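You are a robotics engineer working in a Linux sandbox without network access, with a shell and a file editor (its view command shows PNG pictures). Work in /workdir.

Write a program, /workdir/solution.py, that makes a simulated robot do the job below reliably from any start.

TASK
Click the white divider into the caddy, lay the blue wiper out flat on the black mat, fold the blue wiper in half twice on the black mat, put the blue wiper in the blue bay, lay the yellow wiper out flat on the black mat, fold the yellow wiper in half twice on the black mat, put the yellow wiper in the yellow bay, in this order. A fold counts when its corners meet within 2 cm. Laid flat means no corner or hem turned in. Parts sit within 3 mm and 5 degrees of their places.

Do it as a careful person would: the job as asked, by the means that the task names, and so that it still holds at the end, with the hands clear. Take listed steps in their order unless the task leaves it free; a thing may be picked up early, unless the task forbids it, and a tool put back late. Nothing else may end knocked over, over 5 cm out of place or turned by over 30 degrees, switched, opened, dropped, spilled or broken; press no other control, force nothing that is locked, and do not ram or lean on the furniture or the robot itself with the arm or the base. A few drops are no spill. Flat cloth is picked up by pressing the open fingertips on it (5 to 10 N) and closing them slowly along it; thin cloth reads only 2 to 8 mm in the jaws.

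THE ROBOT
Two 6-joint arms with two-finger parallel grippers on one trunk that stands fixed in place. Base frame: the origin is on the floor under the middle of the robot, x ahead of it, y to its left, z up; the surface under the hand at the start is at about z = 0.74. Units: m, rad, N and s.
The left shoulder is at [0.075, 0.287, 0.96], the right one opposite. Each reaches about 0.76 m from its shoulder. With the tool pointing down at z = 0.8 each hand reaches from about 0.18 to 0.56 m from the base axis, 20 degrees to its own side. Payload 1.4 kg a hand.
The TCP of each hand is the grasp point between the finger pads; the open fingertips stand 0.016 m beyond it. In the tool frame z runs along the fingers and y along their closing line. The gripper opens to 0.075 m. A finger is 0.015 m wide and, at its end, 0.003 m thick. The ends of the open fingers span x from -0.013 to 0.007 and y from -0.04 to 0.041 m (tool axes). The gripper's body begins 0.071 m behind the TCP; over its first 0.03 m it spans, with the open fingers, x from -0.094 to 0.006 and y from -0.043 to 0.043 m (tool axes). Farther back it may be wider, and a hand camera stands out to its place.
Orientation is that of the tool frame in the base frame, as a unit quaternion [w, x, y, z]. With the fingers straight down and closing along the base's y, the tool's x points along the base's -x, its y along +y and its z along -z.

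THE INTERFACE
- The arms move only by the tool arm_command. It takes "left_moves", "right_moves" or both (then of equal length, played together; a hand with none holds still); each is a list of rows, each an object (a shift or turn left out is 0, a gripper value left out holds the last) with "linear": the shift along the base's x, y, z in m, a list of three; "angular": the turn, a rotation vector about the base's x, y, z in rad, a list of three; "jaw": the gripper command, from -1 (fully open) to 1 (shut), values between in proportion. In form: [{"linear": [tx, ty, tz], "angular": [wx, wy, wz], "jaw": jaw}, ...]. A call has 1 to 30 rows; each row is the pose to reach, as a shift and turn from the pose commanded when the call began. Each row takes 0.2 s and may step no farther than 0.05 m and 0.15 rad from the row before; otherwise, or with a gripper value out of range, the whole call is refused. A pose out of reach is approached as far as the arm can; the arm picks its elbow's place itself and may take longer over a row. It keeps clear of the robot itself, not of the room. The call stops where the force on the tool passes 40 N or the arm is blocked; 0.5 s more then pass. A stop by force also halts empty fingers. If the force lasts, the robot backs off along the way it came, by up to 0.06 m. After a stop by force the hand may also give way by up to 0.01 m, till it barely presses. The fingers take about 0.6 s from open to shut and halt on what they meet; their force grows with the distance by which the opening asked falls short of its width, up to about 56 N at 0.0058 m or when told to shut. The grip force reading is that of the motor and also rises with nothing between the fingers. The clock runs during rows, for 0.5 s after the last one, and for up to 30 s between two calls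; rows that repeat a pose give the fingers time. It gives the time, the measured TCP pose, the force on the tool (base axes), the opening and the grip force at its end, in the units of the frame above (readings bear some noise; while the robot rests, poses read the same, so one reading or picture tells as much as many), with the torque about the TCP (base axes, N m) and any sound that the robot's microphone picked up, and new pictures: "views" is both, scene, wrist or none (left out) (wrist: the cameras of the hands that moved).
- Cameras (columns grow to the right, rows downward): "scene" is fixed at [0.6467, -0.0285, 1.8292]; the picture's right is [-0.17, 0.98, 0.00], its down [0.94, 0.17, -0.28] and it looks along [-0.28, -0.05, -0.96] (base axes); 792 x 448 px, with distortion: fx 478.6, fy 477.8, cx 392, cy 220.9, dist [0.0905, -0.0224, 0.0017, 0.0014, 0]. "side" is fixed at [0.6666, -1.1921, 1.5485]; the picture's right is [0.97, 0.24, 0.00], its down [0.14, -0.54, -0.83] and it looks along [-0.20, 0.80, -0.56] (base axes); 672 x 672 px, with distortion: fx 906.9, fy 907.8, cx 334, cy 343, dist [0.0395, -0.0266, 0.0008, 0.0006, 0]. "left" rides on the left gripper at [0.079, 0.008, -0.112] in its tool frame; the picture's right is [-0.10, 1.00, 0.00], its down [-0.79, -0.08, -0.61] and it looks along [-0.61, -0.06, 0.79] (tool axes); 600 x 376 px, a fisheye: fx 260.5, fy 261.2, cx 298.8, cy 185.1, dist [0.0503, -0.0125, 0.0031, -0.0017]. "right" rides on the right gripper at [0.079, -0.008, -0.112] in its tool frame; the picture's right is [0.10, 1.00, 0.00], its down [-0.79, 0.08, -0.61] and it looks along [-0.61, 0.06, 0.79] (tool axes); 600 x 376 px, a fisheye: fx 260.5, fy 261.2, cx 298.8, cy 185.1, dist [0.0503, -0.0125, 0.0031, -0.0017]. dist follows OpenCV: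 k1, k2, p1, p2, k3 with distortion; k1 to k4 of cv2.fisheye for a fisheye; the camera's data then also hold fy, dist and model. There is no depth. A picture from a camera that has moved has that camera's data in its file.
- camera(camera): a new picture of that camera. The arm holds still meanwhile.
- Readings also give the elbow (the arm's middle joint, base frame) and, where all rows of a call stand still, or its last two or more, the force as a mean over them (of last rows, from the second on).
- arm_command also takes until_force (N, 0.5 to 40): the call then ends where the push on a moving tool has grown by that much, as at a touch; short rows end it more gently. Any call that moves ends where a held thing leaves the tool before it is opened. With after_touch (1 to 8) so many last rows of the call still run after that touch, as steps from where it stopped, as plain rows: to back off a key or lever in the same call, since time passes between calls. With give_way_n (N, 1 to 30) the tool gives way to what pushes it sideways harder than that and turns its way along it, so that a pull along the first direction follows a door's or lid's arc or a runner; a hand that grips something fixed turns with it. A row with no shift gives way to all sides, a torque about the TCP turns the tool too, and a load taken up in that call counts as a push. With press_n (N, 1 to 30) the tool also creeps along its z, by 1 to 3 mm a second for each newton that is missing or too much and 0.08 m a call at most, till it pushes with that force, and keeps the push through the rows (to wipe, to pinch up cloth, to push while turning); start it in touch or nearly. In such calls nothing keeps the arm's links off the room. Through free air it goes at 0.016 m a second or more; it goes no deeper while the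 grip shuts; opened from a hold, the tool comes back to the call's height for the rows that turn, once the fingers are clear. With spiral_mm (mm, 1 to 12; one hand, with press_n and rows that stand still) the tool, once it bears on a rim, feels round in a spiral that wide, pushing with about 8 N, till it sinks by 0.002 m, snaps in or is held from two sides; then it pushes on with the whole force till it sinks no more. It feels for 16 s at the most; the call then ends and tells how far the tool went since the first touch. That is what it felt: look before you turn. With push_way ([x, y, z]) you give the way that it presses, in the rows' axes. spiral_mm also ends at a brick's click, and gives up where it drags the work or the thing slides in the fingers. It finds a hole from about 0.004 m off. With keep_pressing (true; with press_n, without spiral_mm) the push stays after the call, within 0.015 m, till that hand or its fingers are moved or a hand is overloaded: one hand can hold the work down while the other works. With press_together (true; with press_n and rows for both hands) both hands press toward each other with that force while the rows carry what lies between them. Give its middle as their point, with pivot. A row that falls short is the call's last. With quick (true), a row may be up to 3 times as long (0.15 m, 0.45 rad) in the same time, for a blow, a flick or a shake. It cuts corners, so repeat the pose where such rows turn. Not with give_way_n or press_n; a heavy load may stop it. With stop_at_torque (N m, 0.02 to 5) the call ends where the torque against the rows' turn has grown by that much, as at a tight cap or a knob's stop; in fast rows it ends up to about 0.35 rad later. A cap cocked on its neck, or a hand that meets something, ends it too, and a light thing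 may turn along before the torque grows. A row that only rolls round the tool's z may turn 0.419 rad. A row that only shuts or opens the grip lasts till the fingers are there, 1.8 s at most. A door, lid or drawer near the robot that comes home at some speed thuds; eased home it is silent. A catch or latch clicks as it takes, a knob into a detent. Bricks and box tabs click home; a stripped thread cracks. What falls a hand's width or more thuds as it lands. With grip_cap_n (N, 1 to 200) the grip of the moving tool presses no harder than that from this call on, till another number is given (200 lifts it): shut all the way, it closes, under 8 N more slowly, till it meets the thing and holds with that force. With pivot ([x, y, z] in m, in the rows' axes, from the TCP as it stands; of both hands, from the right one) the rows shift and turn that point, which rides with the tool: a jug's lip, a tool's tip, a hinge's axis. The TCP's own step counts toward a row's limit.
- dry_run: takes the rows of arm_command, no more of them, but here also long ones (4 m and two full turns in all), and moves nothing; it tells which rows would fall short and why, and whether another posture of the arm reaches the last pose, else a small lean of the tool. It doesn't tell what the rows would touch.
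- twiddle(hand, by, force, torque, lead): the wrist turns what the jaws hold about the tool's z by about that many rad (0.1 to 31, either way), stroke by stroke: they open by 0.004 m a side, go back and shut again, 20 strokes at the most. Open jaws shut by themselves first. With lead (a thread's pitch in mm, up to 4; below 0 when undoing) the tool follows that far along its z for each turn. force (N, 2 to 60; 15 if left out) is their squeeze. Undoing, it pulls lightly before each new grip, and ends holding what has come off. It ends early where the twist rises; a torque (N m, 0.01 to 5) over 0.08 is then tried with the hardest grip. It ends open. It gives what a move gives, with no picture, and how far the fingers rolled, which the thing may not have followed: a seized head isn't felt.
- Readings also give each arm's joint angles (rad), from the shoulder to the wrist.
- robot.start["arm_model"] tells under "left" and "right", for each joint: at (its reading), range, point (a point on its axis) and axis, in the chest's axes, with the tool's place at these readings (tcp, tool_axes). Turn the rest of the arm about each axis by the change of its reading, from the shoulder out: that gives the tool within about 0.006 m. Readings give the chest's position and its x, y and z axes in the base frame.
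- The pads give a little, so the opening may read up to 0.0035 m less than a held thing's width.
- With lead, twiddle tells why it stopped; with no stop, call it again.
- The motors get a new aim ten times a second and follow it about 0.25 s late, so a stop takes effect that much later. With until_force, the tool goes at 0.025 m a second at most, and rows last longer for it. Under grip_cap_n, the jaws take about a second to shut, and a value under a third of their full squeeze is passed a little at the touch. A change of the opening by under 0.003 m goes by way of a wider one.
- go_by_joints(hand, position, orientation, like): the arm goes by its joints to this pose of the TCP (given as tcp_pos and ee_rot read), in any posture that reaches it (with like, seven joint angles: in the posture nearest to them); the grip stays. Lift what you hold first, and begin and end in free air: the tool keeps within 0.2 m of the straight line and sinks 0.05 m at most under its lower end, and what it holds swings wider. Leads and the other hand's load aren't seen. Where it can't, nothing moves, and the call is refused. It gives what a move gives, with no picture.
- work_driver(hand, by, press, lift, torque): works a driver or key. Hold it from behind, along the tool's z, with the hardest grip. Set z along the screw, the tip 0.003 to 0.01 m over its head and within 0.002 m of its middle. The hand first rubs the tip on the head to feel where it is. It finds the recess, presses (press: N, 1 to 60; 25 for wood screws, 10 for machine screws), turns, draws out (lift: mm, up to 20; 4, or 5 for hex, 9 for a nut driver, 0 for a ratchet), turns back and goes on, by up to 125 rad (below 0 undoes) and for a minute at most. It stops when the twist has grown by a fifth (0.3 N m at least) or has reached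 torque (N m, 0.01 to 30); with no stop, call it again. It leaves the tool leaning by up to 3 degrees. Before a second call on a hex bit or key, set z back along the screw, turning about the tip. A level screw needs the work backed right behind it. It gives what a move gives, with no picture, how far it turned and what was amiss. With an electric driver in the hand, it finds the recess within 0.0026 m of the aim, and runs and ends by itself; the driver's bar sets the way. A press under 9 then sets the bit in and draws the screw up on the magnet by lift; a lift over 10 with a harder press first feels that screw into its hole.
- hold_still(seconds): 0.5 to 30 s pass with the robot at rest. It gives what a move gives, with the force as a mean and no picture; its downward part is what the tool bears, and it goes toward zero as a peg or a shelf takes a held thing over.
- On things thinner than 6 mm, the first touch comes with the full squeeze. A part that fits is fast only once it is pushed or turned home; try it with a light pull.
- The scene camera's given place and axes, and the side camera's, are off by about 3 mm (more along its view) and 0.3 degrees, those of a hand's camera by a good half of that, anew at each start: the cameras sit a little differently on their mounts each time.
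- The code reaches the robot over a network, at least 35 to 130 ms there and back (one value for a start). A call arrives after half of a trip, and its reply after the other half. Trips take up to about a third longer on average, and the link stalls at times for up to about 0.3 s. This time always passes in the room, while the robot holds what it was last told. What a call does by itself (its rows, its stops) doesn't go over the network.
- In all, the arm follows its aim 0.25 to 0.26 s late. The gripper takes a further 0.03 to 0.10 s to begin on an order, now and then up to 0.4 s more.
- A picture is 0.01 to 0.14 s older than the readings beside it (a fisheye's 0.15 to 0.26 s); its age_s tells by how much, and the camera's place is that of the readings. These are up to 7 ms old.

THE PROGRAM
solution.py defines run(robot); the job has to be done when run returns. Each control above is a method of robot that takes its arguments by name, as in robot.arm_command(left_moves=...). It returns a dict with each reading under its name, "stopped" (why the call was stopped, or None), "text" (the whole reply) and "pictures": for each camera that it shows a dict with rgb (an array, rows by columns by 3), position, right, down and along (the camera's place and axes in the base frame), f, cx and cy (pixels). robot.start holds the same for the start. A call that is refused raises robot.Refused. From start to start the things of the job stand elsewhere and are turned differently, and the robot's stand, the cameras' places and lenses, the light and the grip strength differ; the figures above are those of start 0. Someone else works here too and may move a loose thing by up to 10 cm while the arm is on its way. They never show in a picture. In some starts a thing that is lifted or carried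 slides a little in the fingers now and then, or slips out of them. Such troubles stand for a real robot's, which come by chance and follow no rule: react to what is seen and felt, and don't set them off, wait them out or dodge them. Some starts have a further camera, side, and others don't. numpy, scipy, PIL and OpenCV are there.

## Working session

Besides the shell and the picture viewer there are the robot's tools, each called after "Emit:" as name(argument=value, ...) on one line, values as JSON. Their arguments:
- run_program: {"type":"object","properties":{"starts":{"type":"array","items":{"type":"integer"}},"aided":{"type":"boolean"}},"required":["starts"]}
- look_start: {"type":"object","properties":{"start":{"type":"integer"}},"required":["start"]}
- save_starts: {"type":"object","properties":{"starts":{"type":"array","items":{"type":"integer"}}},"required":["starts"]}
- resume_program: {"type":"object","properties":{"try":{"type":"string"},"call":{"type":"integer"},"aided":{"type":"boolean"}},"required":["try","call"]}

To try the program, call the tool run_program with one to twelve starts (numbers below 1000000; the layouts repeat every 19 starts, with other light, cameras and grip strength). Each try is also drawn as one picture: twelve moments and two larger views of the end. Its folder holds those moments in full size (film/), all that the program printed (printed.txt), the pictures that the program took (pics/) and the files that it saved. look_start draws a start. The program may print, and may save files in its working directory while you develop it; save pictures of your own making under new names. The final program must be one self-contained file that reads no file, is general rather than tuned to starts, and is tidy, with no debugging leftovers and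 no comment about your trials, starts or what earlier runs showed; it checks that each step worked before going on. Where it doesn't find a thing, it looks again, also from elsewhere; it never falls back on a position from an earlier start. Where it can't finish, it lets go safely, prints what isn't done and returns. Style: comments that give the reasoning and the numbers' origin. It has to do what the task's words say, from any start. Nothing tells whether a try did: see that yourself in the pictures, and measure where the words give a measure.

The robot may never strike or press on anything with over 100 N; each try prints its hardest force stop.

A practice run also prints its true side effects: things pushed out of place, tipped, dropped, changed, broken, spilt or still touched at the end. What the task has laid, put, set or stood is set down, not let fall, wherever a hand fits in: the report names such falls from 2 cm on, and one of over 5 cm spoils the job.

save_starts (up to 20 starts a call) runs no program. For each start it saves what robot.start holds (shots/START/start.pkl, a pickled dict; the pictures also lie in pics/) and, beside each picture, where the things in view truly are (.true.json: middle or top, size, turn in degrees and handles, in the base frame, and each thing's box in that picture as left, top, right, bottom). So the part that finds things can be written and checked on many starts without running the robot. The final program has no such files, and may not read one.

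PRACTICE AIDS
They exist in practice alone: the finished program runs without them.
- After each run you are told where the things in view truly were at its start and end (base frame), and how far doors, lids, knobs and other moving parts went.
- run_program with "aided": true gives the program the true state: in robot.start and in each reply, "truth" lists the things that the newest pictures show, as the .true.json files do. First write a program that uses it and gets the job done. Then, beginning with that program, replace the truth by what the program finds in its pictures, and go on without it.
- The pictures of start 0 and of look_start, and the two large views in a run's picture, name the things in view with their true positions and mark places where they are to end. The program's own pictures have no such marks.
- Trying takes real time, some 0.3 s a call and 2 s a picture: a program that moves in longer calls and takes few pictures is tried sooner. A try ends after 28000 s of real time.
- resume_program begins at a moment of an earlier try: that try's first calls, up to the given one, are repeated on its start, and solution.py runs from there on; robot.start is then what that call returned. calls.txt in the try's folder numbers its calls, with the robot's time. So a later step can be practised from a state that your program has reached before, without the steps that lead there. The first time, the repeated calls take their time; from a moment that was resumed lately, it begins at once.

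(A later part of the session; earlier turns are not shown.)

```bash
cd /workdir; python3 an.py notes 296; python3 an.py flats 296; python3 an.py cone 296; cut -c1-190 runs/296_start258/log.txt | head -60; grep -B3 -A3 "force\b.*40\|stopped in row.*force" runs/296_start252/log.txt | cut -c1-220 | head -20
```

```text
10:09:46
252 done 5 sees [6, 8] Laying yellow : a hand could not go on
253 done 5 sees [9, 11] Laying blue : it is not in fingers x5; Laying yellow : it is not in fingers
254 done 5 sees [6, 4] 
255 done 5 sees [7, 5] Divider: it does not go into slots; Laying blue : it is not in fingers; Laying yellow : it is not in fingers
256 done 1 sees [24, 0] Folding blue : corners of first fold do not meet; Laying blue : it has been moved x7
257 done 5 sees [9, 4] Divider: it has slid in fingers
258 done 0 sees [0, 0] Divider: it is not there x6; Giving up: divider is not clicked in.
259 done 5 sees [6, 8] 
260 done 5 sees [9, 9] Laying blue : it is not in fingers x2
261 done 5 sees [7, 7] 
262 done 5 sees [7, 7] 
263 done 5 sees [8, 10] Laying yellow : it is not in fingers
10:09:46
252: (29)T(37)H(k14 t5 w8 s-18)30(k2 t6 w4 s-9)S(k3 t7 w4 s4)30(k-1 t6 w3 s8) // (31)T!(29)H(40)H(50)H(k17 t10 w10 s-6)21(k7 t6 w4 s-4)S(k29 t8 w19 s18)30(k5 t7 w5 s7) // 
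253: (32)T!(32)T!(32)T!(31)T!(31)T!(31)T(65)H(k7 t9 w6 s-7)30(k-2 t6 w2 s0) // (32)T(74)H!(74)H(k3 t17 w5 s16)21(k1 t13 w3 s11)I3(k3 t13 w3 s9)30(k1 t16 w4 s11)I3(k-1 t12 w2 s6)30(k-1 t14 w3 s9)I3(k-1 t12 w3 s7)30(k-2 t14 w3 s7) // 
254: (25)T(38)H(k28 t9 w11 s4)30(k11 t12 w7 s-1)S(k8 t9 w7 s6)30(k2 t8 w4 s3) // (33)T(60)H(k44 t13 w12 s7)21(k3 t6 w2 s6) // 
255: (26)T(39)H(k24 t11 w29 s-5)H!(k60 t17 w15 s40)30(k6 t19 w6 s4)I1(k7 t13 w5 s2)21(k4 t11 w5 s-1) // (32)T!(31)T(59)H(k16 t9 w8 s13)21(k1 t7 w3 s7) // 
256: (29)T(39)S(41)H(45)H(k10 t11 w11 s5)30(k3 t10 w5 s8) // (26)H(28)H(30)H(30)H!(30)H(32)T(31)T(34)H(33)T(40)H(29)T!(22)T!(22)T!(21)T!(21)T!(20)T(20)T!
257: (29)T(43)H(k12 t18 w11 s-10)30(k9 t16 w8 s-14)21(k8 t16 w9 s-8)30(k6 t11 w6 s-7)S(k8 t13 w4 s7)30(k3 t12 w5 s4)I2(k6 t9 w5 s10) // (33)T(63)H(k9 t6 w3 s11)21(k5 t9 w4 s6) // 
258: 
259: (29)H(k4 t10 w3 s-13)30(k0 t10 w3 s-8)S(k4 t12 w4 s8)30(k1 t11 w5 s9)21(k6 t11 w5 s8) // (36)T(59)H(72)H(72)H(k14 t12 w9 s-3)30(k9 t9 w7 s-2)S(k8 t14 w6 s1)30(k7 t10 w6 s0) // 
260: (29)H!(30)H!(30)T(39)H(k17 t15 w12 s-10)30(k9 t17 w9 s-8)S(k12 t12 w8 s8)30(k9 t12 w9 s5)21(k12 t11 w7 s8) // (31)T(55)H(k67 t8 w7 s16)21(k19 t12 w12 s5)30(k17 t8 w9 s5)21(k1 t7 w3 s-3)S(k10 t7 w4 s8)30(k2 t6 w3 s4)21(k3 t5 w3 s5) // 
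261: (30)T(42)H(k10 t12 w9 s-12)30(k4 t13 w5 s-6)S(k6 t11 w5 s5)30(k6 t11 w4 s7)21(k3 t10 w4 s5) // (34)T(81)H(k8 t8 w4 s0)21(k5 t7 w4 s-3)S(k10 t8 w6 s3)30(k4 t8 w5 s1)21(k8 t8 w5 s2) // 
262: (28)T(41)H(k10 t7 w5 s-13)30(k2 t5 w2 s-6)S(k3 t5 w2 s4)30(k-3 t3 w3 s6)21(k0 t4 w3 s7) // (31)T(55)H(k7 t11 w8 s-6)21(k0 t7 w3 s-3)S(k8 t8 w5 s6)30(k0 t6 w3 s2)21(k1 t6 w3 s2) // 
263: (31)T(42)H(k14 t11 w14 s-19)30(k0 t5 w4 s-11)21(k3 t9 w5 s-12)S(k4 t7 w4 s11)30(k-1 t6 w4 s10)21(k0 t5 w4 s9) // (36)T(57)H!(55)H(k-1 t18 w5 s-1)21(k-4 t21 w3 s2)S(k7 t16 w7 s17)30(k-3 t18 w3 s3)21(k-1 t18 w3 s4)I1(k-1 t7 w2 s-6)20(k-1 t6 w3 s9) // 
10:09:46
start shear | fold1 top-bottom x,y(along swing): lying, held | end P1 P2 P3 rel P4: x (y) (z) = spread flat top | stowed
 252b@60   7 r| -3   8,  4   8|  3   3  -3 ( 10   6   9) (  5   3   0) =12 10 16 @76| 11
 252y@159  5 r|  2  -1,  2   3| 10   8  -2 ( -7  -6   2) (  8   7   1) =17 15 15 @175| 17
 253b@89   1 r|  5  -4,  2   6| 10   2   3 ( -5  -3  -1) ( 12  12   0) =16 11 14 @106| 20
 253y@225 15 r| 10   7,  3   6|  9   8   8 (  4   5  11) ( 16  14  10) =19 14 24 @241| 20
 254b@58   2 r| -6   2,  6   7| -3  -4  -5 (  4   3   4) ( 12  10   3) =13  6 14 @75| 12
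 254y@124  8 r|  2   5,  1   7| -4  -7   1 (  9   7   6) (  8   3   2) =13 10 18 @140| 12
 255b@113-12 r| -4 -10,  7   2| -8  -8  -6 ( -9  10  -6) ( 19  10   2) =22 19 25 @129| 24
 255y@187  9 r|  4   3, -1   7|  6   2   1 (  4   1   6) ( 10   3   2) =12  7 18 @203| 11
 256b@64  12
 257b@103 14 r| 11   6,  4   7|  2   2   8 ( 18  15  11) (  7   4  -3) =19 18 16 @119| 19  15
 257y@176  5 r|  1   7,  5   6| -6  -7   0 ( 20  16   9) ( -2  -1   1) =21 21 23 @193| 20
 259b@56  12 r|  1   5,  2   7|  3   1   1 (  8   6   6) (  6   5   2) =10  9 14 @73|  9
 259y@155 11 r|  5  -1, -4   4|  0  -7  -1 ( -5  -6   4) ( 22  18  16) =23 12 23 @171| 21
 260b@83  21 r| 19  13,  2   6| 16  16  17 ( 15  11  18) (  6   4   1) =25 25 15 @99| 25  22
 260y@188  4 r|  1  -2,  1   5| -2  -6  -1 ( -1  -2   1) (  5   3   1) = 7  6 17 @205|  7
 261b@64   6 r| -2   3,  5  10|  0  -3  -2 (  3  -2   3) ( 13  10   7) =13  6 15 @80| 15
 261y@147  5 r|  4  -3, -3   2|  0  -3   3 (  5   5  -1) (  9   6   1) =10  8 22 @163|  8
 262b@63   8 r|  2   3,  1   5|  4   2   2 (  3   2   4) (  8   6   2) = 9  5 13 @80|  8
 262y@148  4 r|  5  -5, -2   1|  2  -2   2 (  0   1  -2) (  8   7   1) = 8  5 20 @164|  7
 263b@69  10 r|  4   5,  2   8|  3  -1   2 (  4   2   6) (  6   4   2) = 8  6 14 @85|  7
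 263y@181 14 r|  0   6, 15  14| -6  -4  -1 ( 11  10   8) ( 10   2   2) =16 13 22 @198| 13
#1 overview/park/travel/glide t5(+4.8) | l [0.108, 0.567, 0.9462] F[-0.42, -0.01, -0.21] gap 74.8 g0 | r [0.108, -0.567, 0.9454] F[-0.58, 1.04, -0.08] gap 75.2 g0
TEST bar [ 0.375 -0.218  0.801] 0.0 0.6885597705841064
#5 ambda>/locate/travel/glide t25(+20.2) | r [0.3731, -0.2179, 0.869] F[-2.5, -0.27, 0.04] gap 36.0 g0
   look r [-1.7  3.1 -1.6] [32.  -2.2  2.6] change [-1.7  3.1 -1.6] [32.  -2.2  2.6] sd 0.8
TEST plate [-0.734   1.6366  0.    ] 3.9999999999999964 0.22184160351753235
Divider: it is not there; starting over.
#6 overview/park/travel/glide t30(+5.1) | r [0.0967, -0.5552, 0.9339] F[-0.57, 0.32, -0.92] gap 36.0 g0
TEST bar [ 0.342 -0.265  0.801] 0.0 0.43393808603286743
#8 ambda>/locate/travel/glide t43(+13.3) | r [0.3053, -0.2608, 0.8646] F[-0.82, 0.17, 0.47] gap 36.0 g0
   look r [-1.6  1.6 -1.4] [27.1 -2.   5.5] change [-0.3 -1.6  0.2] [-6.4  0.2 -3.5] sd 0.7
TEST plate [-43.3013 -48.7491   0.    ] -6.000000000000006 0.0
Divider: it is not there; starting over.
#9 overview/park/travel/glide t48(+4.8) | r [0.1001, -0.5594, 0.9381] F[-0.67, 1.65, -1.0] gap 36.0 g0
TEST bar [ 0.4   -0.266  0.801] 0.0 0.4215874969959259
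#11 ambda>/locate/travel/glide t60(+12.2) | r [0.3707, -0.2632, 0.869] F[-2.01, -0.04, -0.07] gap 36.0 g0
   look r [-1.6  2.3 -1. ] [27.9 -0.7  3.5] change [0.  0.4 0.4] [1.3 2.9 1.4] sd 1.4
TEST plate [-9.4754  2.9215  0.    ] -2.999999999999993 0.024172233417630196
Divider: it is not there; starting over.
#12 overview/park/travel/glide t65(+4.8) | r [0.0982, -0.56, 0.9369] F[-0.15, 0.26, -0.96] gap 36.0 g0
TEST bar [ 0.375 -0.218  0.801] 0.0 0.6918023824691772
#14 ambda>/locate/travel/glide t77(+11.5) | r [0.3434, -0.218, 0.8654] F[-2.01, -0.1, -0.06] gap 36.0 g0
   look r [-1.7  2.4 -1.6] [30.4 -2.5  3.4] change [ 0.1  0.3 -0.5] [ 1.1 -2.9 -0.7] sd 0.8
TEST plate [ 13.8 -11.    0. ] -3.552713678800501e-15 0.016104694455862045
Divider: it is not there; starting over.
#15 overview/park/travel/glide t81(+4.6) | r [0.0955, -0.56, 0.9388] F[-1.12, 2.18, -0.8] gap 36.0 g0
TEST bar [ 0.34  -0.265  0.801] 0.0 0.4760386645793915
#17 ambda>/locate/travel/glide t94(+12.2) | r [0.3064, -0.2629, 0.8649] F[-1.52, 0.33, 0.23] gap 36.0 g0
   look r [-1.7  1.9 -1.3] [27.6 -2.5  5.5] change [-0.2 -0.4  0.2] [-1.7  0.1 -0.3] sd 0.7
TEST plate [-43.3013 -48.7491   0.    ] -5.999999999999999 0.0
Divider: it is not there; starting over.
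#18 overview/park/travel/glide t98(+4.7) | r [0.0976, -0.5609, 0.9383] F[-0.53, 1.16, -0.33] gap 36.0 g0
TEST bar [ 0.38  -0.266  0.801] 0.0 0.4316263198852539
#20 ambda>/locate/travel/glide t112(+13.4) | r [0.3496, -0.2635, 0.8663] F[-1.29, 0.11, -0.12] gap 36.0 g0
   look r [-1.5  2.3 -1.2] [28.4 -1.4  3.8] change [0.1 0.1 0.1] [0.8 1.5 0.3] sd 1.4
TEST plate [-43.3013 -48.7491   0.    ] -5.999999999999994 0.0
Divider: it is not there; starting over.
Giving up: the divider is not clicked in. Not done: click the divider in; lay out and fold the blue wiper; put the blue wiper in its bay; lay out and fold the yellow wiper; put the yellow wi
#21 put_down/rise/glide t114(+1.9) | r [0.3501, -0.2626, 0.9348] F[-0.1, 0.1, -1.7] gap 36.0 g0
#22 park/travel/glide t117(+3.6) | r [0.0968, -0.5623, 0.9413] F[-0.74, 0.92, 0.02] gap 36.0 g0
#102 pread/tow/scoop/touch/stay t324(+1.8) | l [0.5845, 0.0912, 0.765] F[-1.05, 0.04, 6.52] gap 40.2 g0
#103 ld_neatly/spread/tow/scoop t326(+1.7) | l [0.5849, 0.103, 0.7651] F[1.2, -2.6, 9.7] gap 1.6 g50
#104 tly/spread/tow/carry/glide t331(+4.8) | l [0.4696, -0.0555, 0.7685] F[2.1, -2.1, -1.3] gap 0.0 g27
      >> stopped in row 20 (left hand): the force on the tool passed its limit at 40 N (the readings are from after the stop); the commanded pose is now the measured one
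Laying the yellow wiper flat: a hand could not go on; trying again.
#105 neatly/put_down/rise/glide t332(+0.9) | l [0.4707, -0.0616, 0.7846] F[-3.5, 3.6, -0.3] gap 0.0 g27
#106 /fold_neatly/put_down/stay t333(+1.6) | l [0.4717, -0.0621, 0.7863] F[0.0, -0.14, -0.09] gap 40.0 g0
```

```bash
cd /workdir; cat parts/50_divider.py; python3 an.py show 296 256b 'see|scoop' 150
```

```text
# ----------------------------------------------------------------------------------------------
# The divider: a 3 mm plate on two feet, with a grip bar on the middle of its upper edge.
# ----------------------------------------------------------------------------------------------

PLATE_HEIGHT, BAR_HEIGHT, FOOT_OFFSET = 0.054, 0.062, 0.055


def whiteness(rgb):
    """Higher on the divider, even in the hand's shadow, than on the table or the mat."""
    red, green, blue = np.moveaxis(np.log(rgb + 15), -1, 0)
    return green + 2 * np.minimum(red - green, 0.05) - 2 * np.maximum(np.abs(red - blue) - 0.3, 0)


def find_bar(cam, bench, ruled_out=()):
    """The top of the standing divider's 80 by 14 mm bar and its heading, or None."""
    def streak(view):
        white = whiteness(view.rgb)
        free = morph(view.seen, cv2.MORPH_ERODE, round(0.012 / view.pitch))
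        free &= ~morph(coloured(view.rgb), cv2.MORPH_DILATE, round(0.006 / view.pitch))
        free &= depth_inside(bench.table, view.points) > 0.04
        free &= depth_inside(bench.caddy_outline(), view.points) < 0  # its lettering would match
        for place in ruled_out:
            free &= norm(view.points - place, axis=-1) > 0.04

        def score(mean):
            sides = [mean(white, (0.018, 0.003), ahead, 0.004 * side)
                     - mean(white, (0.018, 0.005), ahead, 0.012 * side)
                     for ahead in (-0.029, -0.01, 0.01, 0.029) for side in (1, -1)]
            ends = [sum(mean(white, (0.01, 0.003), 0.033 * end, 0.004 * side)
                        - mean(white, (0.008, 0.003), 0.044 * end, 0.005 * side)
                        for side in (1, -1)) / 2 for end in (1, -1)]
            return free * np.maximum(sides + 2 * ends, 0).prod(0) ** (1 / 12)
        return score

    view = TopView(cam, BENCH_LOW, BENCH_HIGH, TABLE_Z + BAR_HEIGHT - 0.001, 0.003)
    top, angle, _ = seek(view, streak(view), range(-90, 90, 9))
    view = TopView(cam, top - 0.07, top + 0.07, top[2], 0.001)
    top, angle, contrast = seek(view, streak(view), angle + np.arange(-7, 7.1))
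    print("TEST bar", top, angle, contrast)
    return (top, angle) if contrast > 0.2 else None


def find_plate(cam, middle, angle, reach=0.012, least=0.27):
    """The middle of the divider's lower edge and its heading, from a guess at both, or None.

    The rear foot lies straight under the hand's camera, out of the hand's shadow. It tells the
    place along the plate; the plate's upper edge above it tells the place across, and the turn.
    """
    foot = middle - toward(angle) * FOOT_OFFSET
    low, high = (TopView(cam, foot - reach - 0.025, foot + reach + 0.025, foot[2] + z, 0.0004)
                 for z in (0.002, PLATE_HEIGHT))
    white, light = whiteness(low.rgb), np.log(high.rgb[..., 0] + 15)

    def score(mean):
        lugs = [mean(white, (0.004, 0.005), 0.0055 * end, 0.009 * side)
                - mean(white, (0.004, 0.005), 0.0105 * end, 0.009 * side)
                for end in (1, -1) for side in (1, -1)]
        ridge = [mean(light, (0.016, 0.003), ahead) - mean(light, (0.016, 0.002), ahead, aside)
                 for ahead in (-0.008, 0.008) for aside in (-0.003, 0.003)]
        near = norm((low.points - foot)[..., :2], axis=-1) < reach
        return near * np.maximum(lugs + ridge, 0).prod(0) ** (1 / 8)

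    foot, angle, contrast = seek(low, score, angle + np.arange(-6, 6.1, 1))
    print("TEST plate", (at(foot + toward(angle) * FOOT_OFFSET, middle[2]) - middle) * 1e3, angle, contrast)
    return (at(foot + toward(angle) * FOOT_OFFSET, middle[2]), angle) if contrast > least else None


class DividerStep:
    """The right hand stands the divider between the ribs in the middle of the caddy's sides."""

    GRIP_DEPTH = 0.028  # the pads still cover the 16 mm bar after it has slid by a centimetre
    CARRY_HEIGHT = 0.056  # 20 mm over the caddy's rim
    GAP = 0.036

    def __init__(self, work):
        self.work, self.arms, self.bench = work, work.arms, work.bench
        self.hand = work.arms.hand["right"]
        self.ruled_out = []
        self.in_hand = self.level = None
        self.clicked = False

    def run(self):
        for _ in range(6):
            try:
                self.pick_up(*self.locate())
                self.seat()
                self.let_go()
                if not self.clicked:
                    self.check()
                return
            except Trouble as trouble:
                print(f"Divider: {trouble}; starting over.")
                self.put_aside()
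        raise Trouble("the divider is not clicked in")

    def locate(self):
        """The middle of the divider's foot and its heading, as seen from close above."""
        self.bench.find_caddy(self.work.overview())
        for cam in self.work.viewpoints("right"):
            found = find_bar(cam, self.bench, self.ruled_out)
            if found:
                break
        top, angle = need(found, "it is nowhere to be seen standing")
        bearing = self.hand.bearing(top)
        found = at(top, self.bench.ground(top)), bearing + wrap(angle - bearing, 180)
        self.ruled_out = self.ruled_out[-1:] + [top]
        for height in (0.05, 0.012):
            over = self.hand.pose(found[0] + (BAR_HEIGHT + height) * UP, found[1])
            need(self.arms.travel({"right": over}, gap=self.GAP, views="wrist"), "out of reach")
            found = need(find_plate(self.arms.look("right"), *found, 0.018), "it is not there")
        self.ruled_out = []
        return found

    def pick_up(self, foot, angle):
        arms, grip = self.arms, foot + (BAR_HEIGHT - self.GRIP_DEPTH) * UP
        turn = self.hand.pose(grip + self.CARRY_HEIGHT * UP, angle)[1]
        need(arms.move({"right": (grip, turn)}, speed=0.05, rest=1), "the hand was blocked")
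        arms.stay(["right"], [0.025, 0.016, 0, 0, 0], views="wrist")
        need(0.01 < arms.gap("right") < 0.017, "the fingers missed its bar")
        cam = arms.look("right")
        foot, angle = find_plate(cam, foot, angle) or (foot, angle)
        tip, turn = cam["hand"]
        self.in_hand = turn.inv().apply(foot - tip)
        self.level = tool(0, tool_angles(turn)[1])
        arms.move({"right": (tip + self.CARRY_HEIGHT * UP, turn)}, speed=0.08, views="wrist")
        self.see_held(arms.look("right"))

    def held_foot(self, pose=None):
        tip, turn = pose or self.arms.where("right")
        return tip + turn.apply(self.in_hand)

    def pose_for(self, foot, angle):
        turn = Rotation.from_euler("z", angle, degrees=True) * self.level
        return foot - turn.apply(self.in_hand), turn

    def see_held(self, cam):
        """Where the held divider's foot is. Askew by 5 degrees, it would show 4 mm aside."""
        need(self.arms.gap("right") > 0.01, "it slipped out")
        held, angle = self.held_foot(cam["hand"]), tool_angles(cam["hand"][1])[0]
        foot, _ = need(find_plate(cam, held, angle, least=0.15), "it has slid in the fingers")
        slid = (foot - held) @ toward(angle)  # the pads leave it no play across
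        need(abs(slid) < 0.005, "it has slid in the fingers")
        return held + slid * toward(angle)

    def seat(self):
        """Line it up by the caddy's own edges, feel for both slots, and press it home."""
        arms, bench = self.arms, self.bench
        goal = at(bench.caddy, CADDY_RIM_Z + 0.014)
        angle = max((wrap(bench.caddy_angle + s) for s in (90, -90)),
                    key=lambda a: self.hand.posture(*self.pose_for(goal, a))[0] - a / 1000)
        high = self.pose_for(at(goal, TABLE_Z + self.CARRY_HEIGHT), angle)
        for _ in range(3):
            need(arms.move({"right": high}, speed=0.1, views="wrist"), "the way was blocked")
            for looks_left in range(5, -1, -1):
                cam = arms.look("right", bench.caddy_landmarks)
                need(cam["located"], "the caddy is not where it was")
                miss = goal - self.see_held(cam)
                if norm(miss[:2]) < 0.001 or not looks_left:
                    break
                tip, turn = arms.commanded["right"]
                arms.glide({"right": (tip + miss, high[1] * cam["hand"][1].inv() * turn)},
                           views="wrist")
            if self.press_home():
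                return
        raise Trouble("it does not go into the slots")

    def press_home(self):
        arms, heard = self.arms, ""
        for rows, options in ((7, dict(press_n=4)), (10, dict(press_n=15, spiral_mm=5))):
            arms.stay(["right"], [None] * rows, **options)
            heard += arms.heard()
        if self.held_foot()[2] > CADDY_FLOOR_Z + 0.012 and not heard:
            return False  # still on the rim, where a harder push would only skew it
        arms.stay(["right"], [None] * 8, press_n=20)
        print("TEST depth", self.held_foot()[2] - CADDY_FLOOR_Z, heard, arms.heard())
        self.clicked = "snap" in heard + arms.heard()
        return self.clicked or self.held_foot()[2] < CADDY_FLOOR_Z + 0.001

    def let_go(self):
        """Take the push off first, or the hand would drop as its fingers open."""
        tip, turn = self.arms.commanded["right"]
        self.arms.play({"right": [(tip + 0.003 * UP, turn, gap)
                                  for gap in (None, None, 0.02, 0.04, 0.04)]})
        self.arms.rise(["right"], 0.045, speed=0.08, views="wrist")
        self.in_hand = None

    def check(self):
        """Where it went down without a click to be heard, the hand's camera has to tell."""
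        cam = self.arms.look("right", self.bench.caddy_landmarks)
        angle = tool_angles(self.arms.where("right")[1])[0]
        foot, angle = need(find_plate(cam, self.bench.caddy, angle, least=0.15),
                           "it is not in its slots")
        need(norm(foot - self.bench.caddy) < 0.005
             and abs(wrap(angle - self.bench.caddy_angle - 90, 180)) < 5, "it sits askew")

    def put_aside(self):
        """Stand a divider that is still in the hand on the mat, where nothing is in its way."""
        arms = self.arms
        if self.in_hand is not None and arms.gap("right") > 0.01:
            spot = at(mix(self.bench.mat, self.hand.base, 0.2), MAT_Z)
            arms.rise(["right"], TABLE_Z + 0.08 - self.held_foot()[2], speed=0.08, rest=1)
            arms.move({"right": [self.pose_for(spot + z * UP, 0) for z in (0.08, 0.025)]},
                      speed=0.08)
            arms.stay(["right"], [None] * 15, press_n=5)  # this also rights it in the fingers
        if arms.gap("right") < 0.02:
            self.let_go()


10:09:46
```

View /workdir/tmp/a.png

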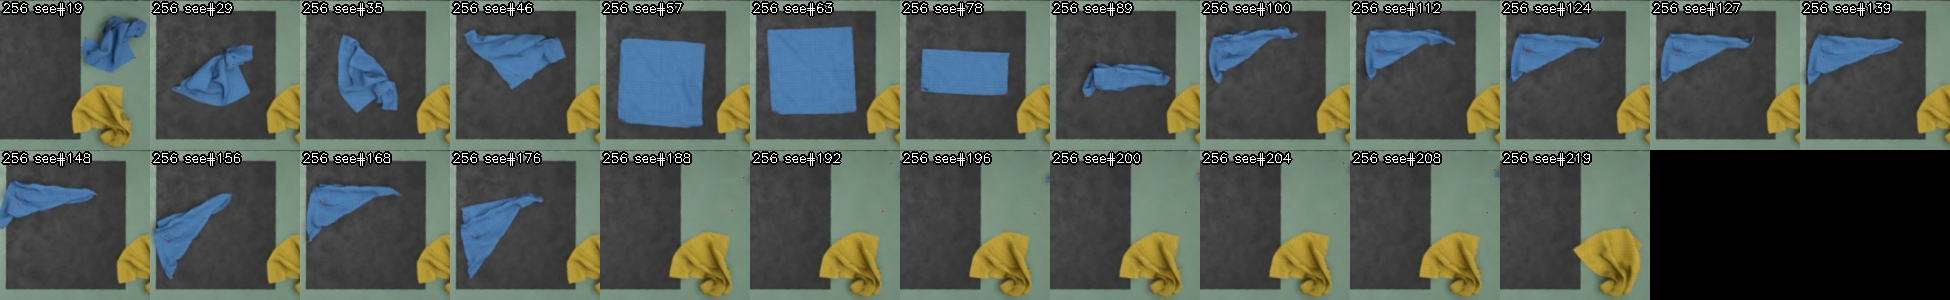

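```bash
cd /workdir; wc -l parts/*.py; cat parts/50_divider.py
```

```text
     7 parts/00_head.py
   132 parts/10_geometry.py
   100 parts/20_landmarks.py
   348 parts/30_arms.py
   188 parts/40_bench.py
   208 parts/50_divider.py
   156 parts/60_outline.py
   220 parts/70_handling.py
   297 parts/75_flat.py
   110 parts/80_fold.py
   203 parts/85_stow.py
  1969 total
# ----------------------------------------------------------------------------------------------
# The divider: a 3 mm plate on two feet, with a grip bar on the middle of its upper edge.
# ----------------------------------------------------------------------------------------------

PLATE_HEIGHT, BAR_HEIGHT, FOOT_OFFSET = 0.054, 0.062, 0.055


def whiteness(rgb):
    """Higher on the divider, even in the hand's shadow, than on the table or the mat."""
    red, green, blue = np.moveaxis(np.log(rgb + 15), -1, 0)
    return green + 2 * np.minimum(red - green, 0.05) - 2 * np.maximum(np.abs(red - blue) - 0.3, 0)


def find_bar(cam, bench, ruled_out=()):
    """The top of the standing divider's 80 by 14 mm bar and its heading, or None."""
    def streak(view):
        white = whiteness(view.rgb)
        free = morph(view.seen, cv2.MORPH_ERODE, round(0.012 / view.pitch))
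        free &= ~morph(coloured(view.rgb), cv2.MORPH_DILATE, round(0.006 / view.pitch))
        free &= depth_inside(bench.table, view.points) > 0.04
        free &= depth_inside(bench.caddy_outline(), view.points) < 0  # its lettering would match
        for place in ruled_out:
            free &= norm(view.points - place, axis=-1) > 0.04

        def score(mean):
            sides = [mean(white, (0.018, 0.003), ahead, 0.004 * side)
                     - mean(white, (0.018, 0.005), ahead, 0.012 * side)
                     for ahead in (-0.029, -0.01, 0.01, 0.029) for side in (1, -1)]
            ends = [sum(mean(white, (0.01, 0.003), 0.033 * end, 0.004 * side)
                        - mean(white, (0.008, 0.003), 0.044 * end, 0.005 * side)
                        for side in (1, -1)) / 2 for end in (1, -1)]
            return free * np.maximum(sides + 2 * ends, 0).prod(0) ** (1 / 12)
        return score

    view = TopView(cam, BENCH_LOW, BENCH_HIGH, TABLE_Z + BAR_HEIGHT - 0.001, 0.003)
    top, angle, _ = seek(view, streak(view), range(-90, 90, 9))
    view = TopView(cam, top - 0.07, top + 0.07, top[2], 0.001)
    top, angle, contrast = seek(view, streak(view), angle + np.arange(-7, 7.1))
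    print("TEST bar", top, angle, contrast)
    return (top, angle) if contrast > 0.2 else None


def find_plate(cam, middle, angle, reach=0.012, least=0.27):
    """The middle of the divider's lower edge and its heading, from a guess at both, or None.

    The rear foot lies straight under the hand's camera, out of the hand's shadow. It tells the
    place along the plate; the plate's upper edge above it tells the place across, and the turn.
    """
    foot = middle - toward(angle) * FOOT_OFFSET
    low, high = (TopView(cam, foot - reach - 0.025, foot + reach + 0.025, foot[2] + z, 0.0004)
                 for z in (0.002, PLATE_HEIGHT))
    white, light = whiteness(low.rgb), np.log(high.rgb[..., 0] + 15)

    def score(mean):
        lugs = [mean(white, (0.004, 0.005), 0.0055 * end, 0.009 * side)
                - mean(white, (0.004, 0.005), 0.0105 * end, 0.009 * side)
                for end in (1, -1) for side in (1, -1)]
        ridge = [mean(light, (0.016, 0.003), ahead) - mean(light, (0.016, 0.002), ahead, aside)
                 for ahead in (-0.008, 0.008) for aside in (-0.003, 0.003)]
        near = norm((low.points - foot)[..., :2], axis=-1) < reach
        return near * np.maximum(lugs + ridge, 0).prod(0) ** (1 / 8)

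    foot, angle, contrast = seek(low, score, angle + np.arange(-6, 6.1, 1))
    print("TEST plate", (at(foot + toward(angle) * FOOT_OFFSET, middle[2]) - middle) * 1e3, angle, contrast)
    return (at(foot + toward(angle) * FOOT_OFFSET, middle[2]), angle) if contrast > least else None


class DividerStep:
    """The right hand stands the divider between the ribs in the middle of the caddy's sides."""

    GRIP_DEPTH = 0.028  # the pads still cover the 16 mm bar after it has slid by a centimetre
    CARRY_HEIGHT = 0.056  # 20 mm over the caddy's rim
    GAP = 0.036

    def __init__(self, work):
        self.work, self.arms, self.bench = work, work.arms, work.bench
        self.hand = work.arms.hand["right"]
        self.ruled_out = []
        self.in_hand = self.level = None
        self.clicked = False

    def run(self):
        for _ in range(6):
            try:
                self.pick_up(*self.locate())
                self.seat()
                self.let_go()
                if not self.clicked:
                    self.check()
                return
            except Trouble as trouble:
                print(f"Divider: {trouble}; starting over.")
                self.put_aside()
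        raise Trouble("the divider is not clicked in")

    def locate(self):
        """The middle of the divider's foot and its heading, as seen from close above."""
        self.bench.find_caddy(self.work.overview())
        for cam in self.work.viewpoints("right"):
            found = find_bar(cam, self.bench, self.ruled_out)
            if found:
                break
        top, angle = need(found, "it is nowhere to be seen standing")
        bearing = self.hand.bearing(top)
        found = at(top, self.bench.ground(top)), bearing + wrap(angle - bearing, 180)
        self.ruled_out = self.ruled_out[-1:] + [top]
        for height in (0.05, 0.012):
            over = self.hand.pose(found[0] + (BAR_HEIGHT + height) * UP, found[1])
            need(self.arms.travel({"right": over}, gap=self.GAP, views="wrist"), "out of reach")
            found = need(find_plate(self.arms.look("right"), *found, 0.018), "it is not there")
        self.ruled_out = []
        return found

    def pick_up(self, foot, angle):
        arms, grip = self.arms, foot + (BAR_HEIGHT - self.GRIP_DEPTH) * UP
        turn = self.hand.pose(grip + self.CARRY_HEIGHT * UP, angle)[1]
        need(arms.move({"right": (grip, turn)}, speed=0.05, rest=1), "the hand was blocked")
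        arms.stay(["right"], [0.025, 0.016, 0, 0, 0], views="wrist")
        need(0.01 < arms.gap("right") < 0.017, "the fingers missed its bar")
        cam = arms.look("right")
        foot, angle = find_plate(cam, foot, angle) or (foot, angle)
        tip, turn = cam["hand"]
        self.in_hand = turn.inv().apply(foot - tip)
        self.level = tool(0, tool_angles(turn)[1])
        arms.move({"right": (tip + self.CARRY_HEIGHT * UP, turn)}, speed=0.08, views="wrist")
        self.see_held(arms.look("right"))

    def held_foot(self, pose=None):
        tip, turn = pose or self.arms.where("right")
        return tip + turn.apply(self.in_hand)

    def pose_for(self, foot, angle):
        turn = Rotation.from_euler("z", angle, degrees=True) * self.level
        return foot - turn.apply(self.in_hand), turn

    def see_held(self, cam):
        """Where the held divider's foot is. Askew by 5 degrees, it would show 4 mm aside."""
        need(self.arms.gap("right") > 0.01, "it slipped out")
        held, angle = self.held_foot(cam["hand"]), tool_angles(cam["hand"][1])[0]
        foot, _ = need(find_plate(cam, held, angle, least=0.15), "it has slid in the fingers")
        slid = (foot - held) @ toward(angle)  # the pads leave it no play across
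        need(abs(slid) < 0.005, "it has slid in the fingers")
        return held + slid * toward(angle)

    def seat(self):
        """Line it up by the caddy's own edges, feel for both slots, and press it home."""
        arms, bench = self.arms, self.bench
        goal = at(bench.caddy, CADDY_RIM_Z + 0.014)
        angle = max((wrap(bench.caddy_angle + s) for s in (90, -90)),
                    key=lambda a: self.hand.posture(*self.pose_for(goal, a))[0] - a / 1000)
        high = self.pose_for(at(goal, TABLE_Z + self.CARRY_HEIGHT), angle)
        for _ in range(3):
            need(arms.move({"right": high}, speed=0.1, views="wrist"), "the way was blocked")
            for looks_left in range(5, -1, -1):
                cam = arms.look("right", bench.caddy_landmarks)
                need(cam["located"], "the caddy is not where it was")
                miss = goal - self.see_held(cam)
                if norm(miss[:2]) < 0.001 or not looks_left:
                    break
                tip, turn = arms.commanded["right"]
                arms.glide({"right": (tip + miss, high[1] * cam["hand"][1].inv() * turn)},
                           views="wrist")
            if self.press_home():
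                return
        raise Trouble("it does not go into the slots")

    def press_home(self):
        arms, heard = self.arms, ""
        for rows, options in ((7, dict(press_n=4)), (10, dict(press_n=15, spiral_mm=5))):
            arms.stay(["right"], [None] * rows, **options)
            heard += arms.heard()
        if self.held_foot()[2] > CADDY_FLOOR_Z + 0.012 and not heard:
            return False  # still on the rim, where a harder push would only skew it
        arms.stay(["right"], [None] * 8, press_n=20)
        print("TEST depth", self.held_foot()[2] - CADDY_FLOOR_Z, heard, arms.heard())
        self.clicked = "snap" in heard + arms.heard()
        return self.clicked or self.held_foot()[2] < CADDY_FLOOR_Z + 0.001

    def let_go(self):
        """Take the push off first, or the hand would drop as its fingers open."""
        tip, turn = self.arms.commanded["right"]
        self.arms.play({"right": [(tip + 0.003 * UP, turn, gap)
                                  for gap in (None, None, 0.02, 0.04, 0.04)]})
        self.arms.rise(["right"], 0.045, speed=0.08, views="wrist")
        self.in_hand = None

    def check(self):
        """Where it went down without a click to be heard, the hand's camera has to tell."""
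        cam = self.arms.look("right", self.bench.caddy_landmarks)
        angle = tool_angles(self.arms.where("right")[1])[0]
        foot, angle = need(find_plate(cam, self.bench.caddy, angle, least=0.15),
                           "it is not in its slots")
        need(norm(foot - self.bench.caddy) < 0.005
             and abs(wrap(angle - self.bench.caddy_angle - 90, 180)) < 5, "it sits askew")

    def put_aside(self):
        """Stand a divider that is still in the hand on the mat, where nothing is in its way."""
        arms = self.arms
        if self.in_hand is not None and arms.gap("right") > 0.01:
            spot = at(mix(self.bench.mat, self.hand.base, 0.2), MAT_Z)
            arms.rise(["right"], TABLE_Z + 0.08 - self.held_foot()[2], speed=0.08, rest=1)
            arms.move({"right": [self.pose_for(spot + z * UP, 0) for z in (0.08, 0.025)]},
                      speed=0.08)
            arms.stay(["right"], [None] * 15, press_n=5)  # this also rights it in the fingers
        if arms.gap("right") < 0.02:
            self.let_go()
```

```bash
cd /workdir; cat runs/296_start258/log.txt | cut -c1-260 | head -80; ls runs/296_start258/pics | head -50
```

```text
#1 overview/park/travel/glide t5(+4.8) | l [0.108, 0.567, 0.9462] F[-0.42, -0.01, -0.21] gap 74.8 g0 | r [0.108, -0.567, 0.9454] F[-0.58, 1.04, -0.08] gap 75.2 g0
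TEST bar [ 0.375 -0.218  0.801] 0.0 0.6885597705841064
#5 ambda>/locate/travel/glide t25(+20.2) | r [0.3731, -0.2179, 0.869] F[-2.5, -0.27, 0.04] gap 36.0 g0
   look r [-1.7  3.1 -1.6] [32.  -2.2  2.6] change [-1.7  3.1 -1.6] [32.  -2.2  2.6] sd 0.8
TEST plate [-0.734   1.6366  0.    ] 3.9999999999999964 0.22184160351753235
Divider: it is not there; starting over.
#6 overview/park/travel/glide t30(+5.1) | r [0.0967, -0.5552, 0.9339] F[-0.57, 0.32, -0.92] gap 36.0 g0
TEST bar [ 0.342 -0.265  0.801] 0.0 0.43393808603286743
#8 ambda>/locate/travel/glide t43(+13.3) | r [0.3053, -0.2608, 0.8646] F[-0.82, 0.17, 0.47] gap 36.0 g0
   look r [-1.6  1.6 -1.4] [27.1 -2.   5.5] change [-0.3 -1.6  0.2] [-6.4  0.2 -3.5] sd 0.7
TEST plate [-43.3013 -48.7491   0.    ] -6.000000000000006 0.0
Divider: it is not there; starting over.
#9 overview/park/travel/glide t48(+4.8) | r [0.1001, -0.5594, 0.9381] F[-0.67, 1.65, -1.0] gap 36.0 g0
TEST bar [ 0.4   -0.266  0.801] 0.0 0.4215874969959259
#11 ambda>/locate/travel/glide t60(+12.2) | r [0.3707, -0.2632, 0.869] F[-2.01, -0.04, -0.07] gap 36.0 g0
   look r [-1.6  2.3 -1. ] [27.9 -0.7  3.5] change [0.  0.4 0.4] [1.3 2.9 1.4] sd 1.4
TEST plate [-9.4754  2.9215  0.    ] -2.999999999999993 0.024172233417630196
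Divider: it is not there; starting over.
#12 overview/park/travel/glide t65(+4.8) | r [0.0982, -0.56, 0.9369] F[-0.15, 0.26, -0.96] gap 36.0 g0
TEST bar [ 0.375 -0.218  0.801] 0.0 0.6918023824691772
#14 ambda>/locate/travel/glide t77(+11.5) | r [0.3434, -0.218, 0.8654] F[-2.01, -0.1, -0.06] gap 36.0 g0
   look r [-1.7  2.4 -1.6] [30.4 -2.5  3.4] change [ 0.1  0.3 -0.5] [ 1.1 -2.9 -0.7] sd 0.8
TEST plate [ 13.8 -11.    0. ] -3.552713678800501e-15 0.016104694455862045
Divider: it is not there; starting over.
#15 overview/park/travel/glide t81(+4.6) | r [0.0955, -0.56, 0.9388] F[-1.12, 2.18, -0.8] gap 36.0 g0
TEST bar [ 0.34  -0.265  0.801] 0.0 0.4760386645793915
#17 ambda>/locate/travel/glide t94(+12.2) | r [0.3064, -0.2629, 0.8649] F[-1.52, 0.33, 0.23] gap 36.0 g0
   look r [-1.7  1.9 -1.3] [27.6 -2.5  5.5] change [-0.2 -0.4  0.2] [-1.7  0.1 -0.3] sd 0.7
TEST plate [-43.3013 -48.7491   0.    ] -5.999999999999999 0.0
Divider: it is not there; starting over.
#18 overview/park/travel/glide t98(+4.7) | r [0.0976, -0.5609, 0.9383] F[-0.53, 1.16, -0.33] gap 36.0 g0
TEST bar [ 0.38  -0.266  0.801] 0.0 0.4316263198852539
#20 ambda>/locate/travel/glide t112(+13.4) | r [0.3496, -0.2635, 0.8663] F[-1.29, 0.11, -0.12] gap 36.0 g0
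   look r [-1.5  2.3 -1.2] [28.4 -1.4  3.8] change [0.1 0.1 0.1] [0.8 1.5 0.3] sd 1.4
TEST plate [-43.3013 -48.7491   0.    ] -5.999999999999994 0.0
Divider: it is not there; starting over.
Giving up: the divider is not clicked in. Not done: click the divider in; lay out and fold the blue wiper; put the blue wiper in its bay; lay out and fold the yellow wiper; put the yellow wiper in its bay.
#21 put_down/rise/glide t114(+1.9) | r [0.3501, -0.2626, 0.9348] F[-0.1, 0.1, -1.7] gap 36.0 g0
#22 park/travel/glide t117(+3.6) | r [0.0968, -0.5623, 0.9413] F[-0.74, 0.92, 0.02] gap 36.0 g0
000_left.json
000_left.png
000_right.json
000_right.png
000_scene.json
000_scene.png
000_side.json
000_side.png
001_scene.json
001_scene.png
002_scene.json
002_scene.png
003_scene.json
003_scene.png
004_scene.json
004_scene.png
005_right.json
005_right.png
007_scene.json
007_scene.png
008_scene.json
008_scene.png
009_right.json
009_right.png
011_scene.json
011_scene.png
012_scene.json
012_scene.png
013_right.json
013_right.png
015_scene.json
015_scene.png
016_scene.json
016_scene.png
017_right.json
017_right.png
019_scene.json
019_scene.png
020_scene.json
020_scene.png
021_right.json
021_right.png
023_scene.json
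023_scene.png
024_scene.json
024_scene.png
025_right.json
025_right.png
```

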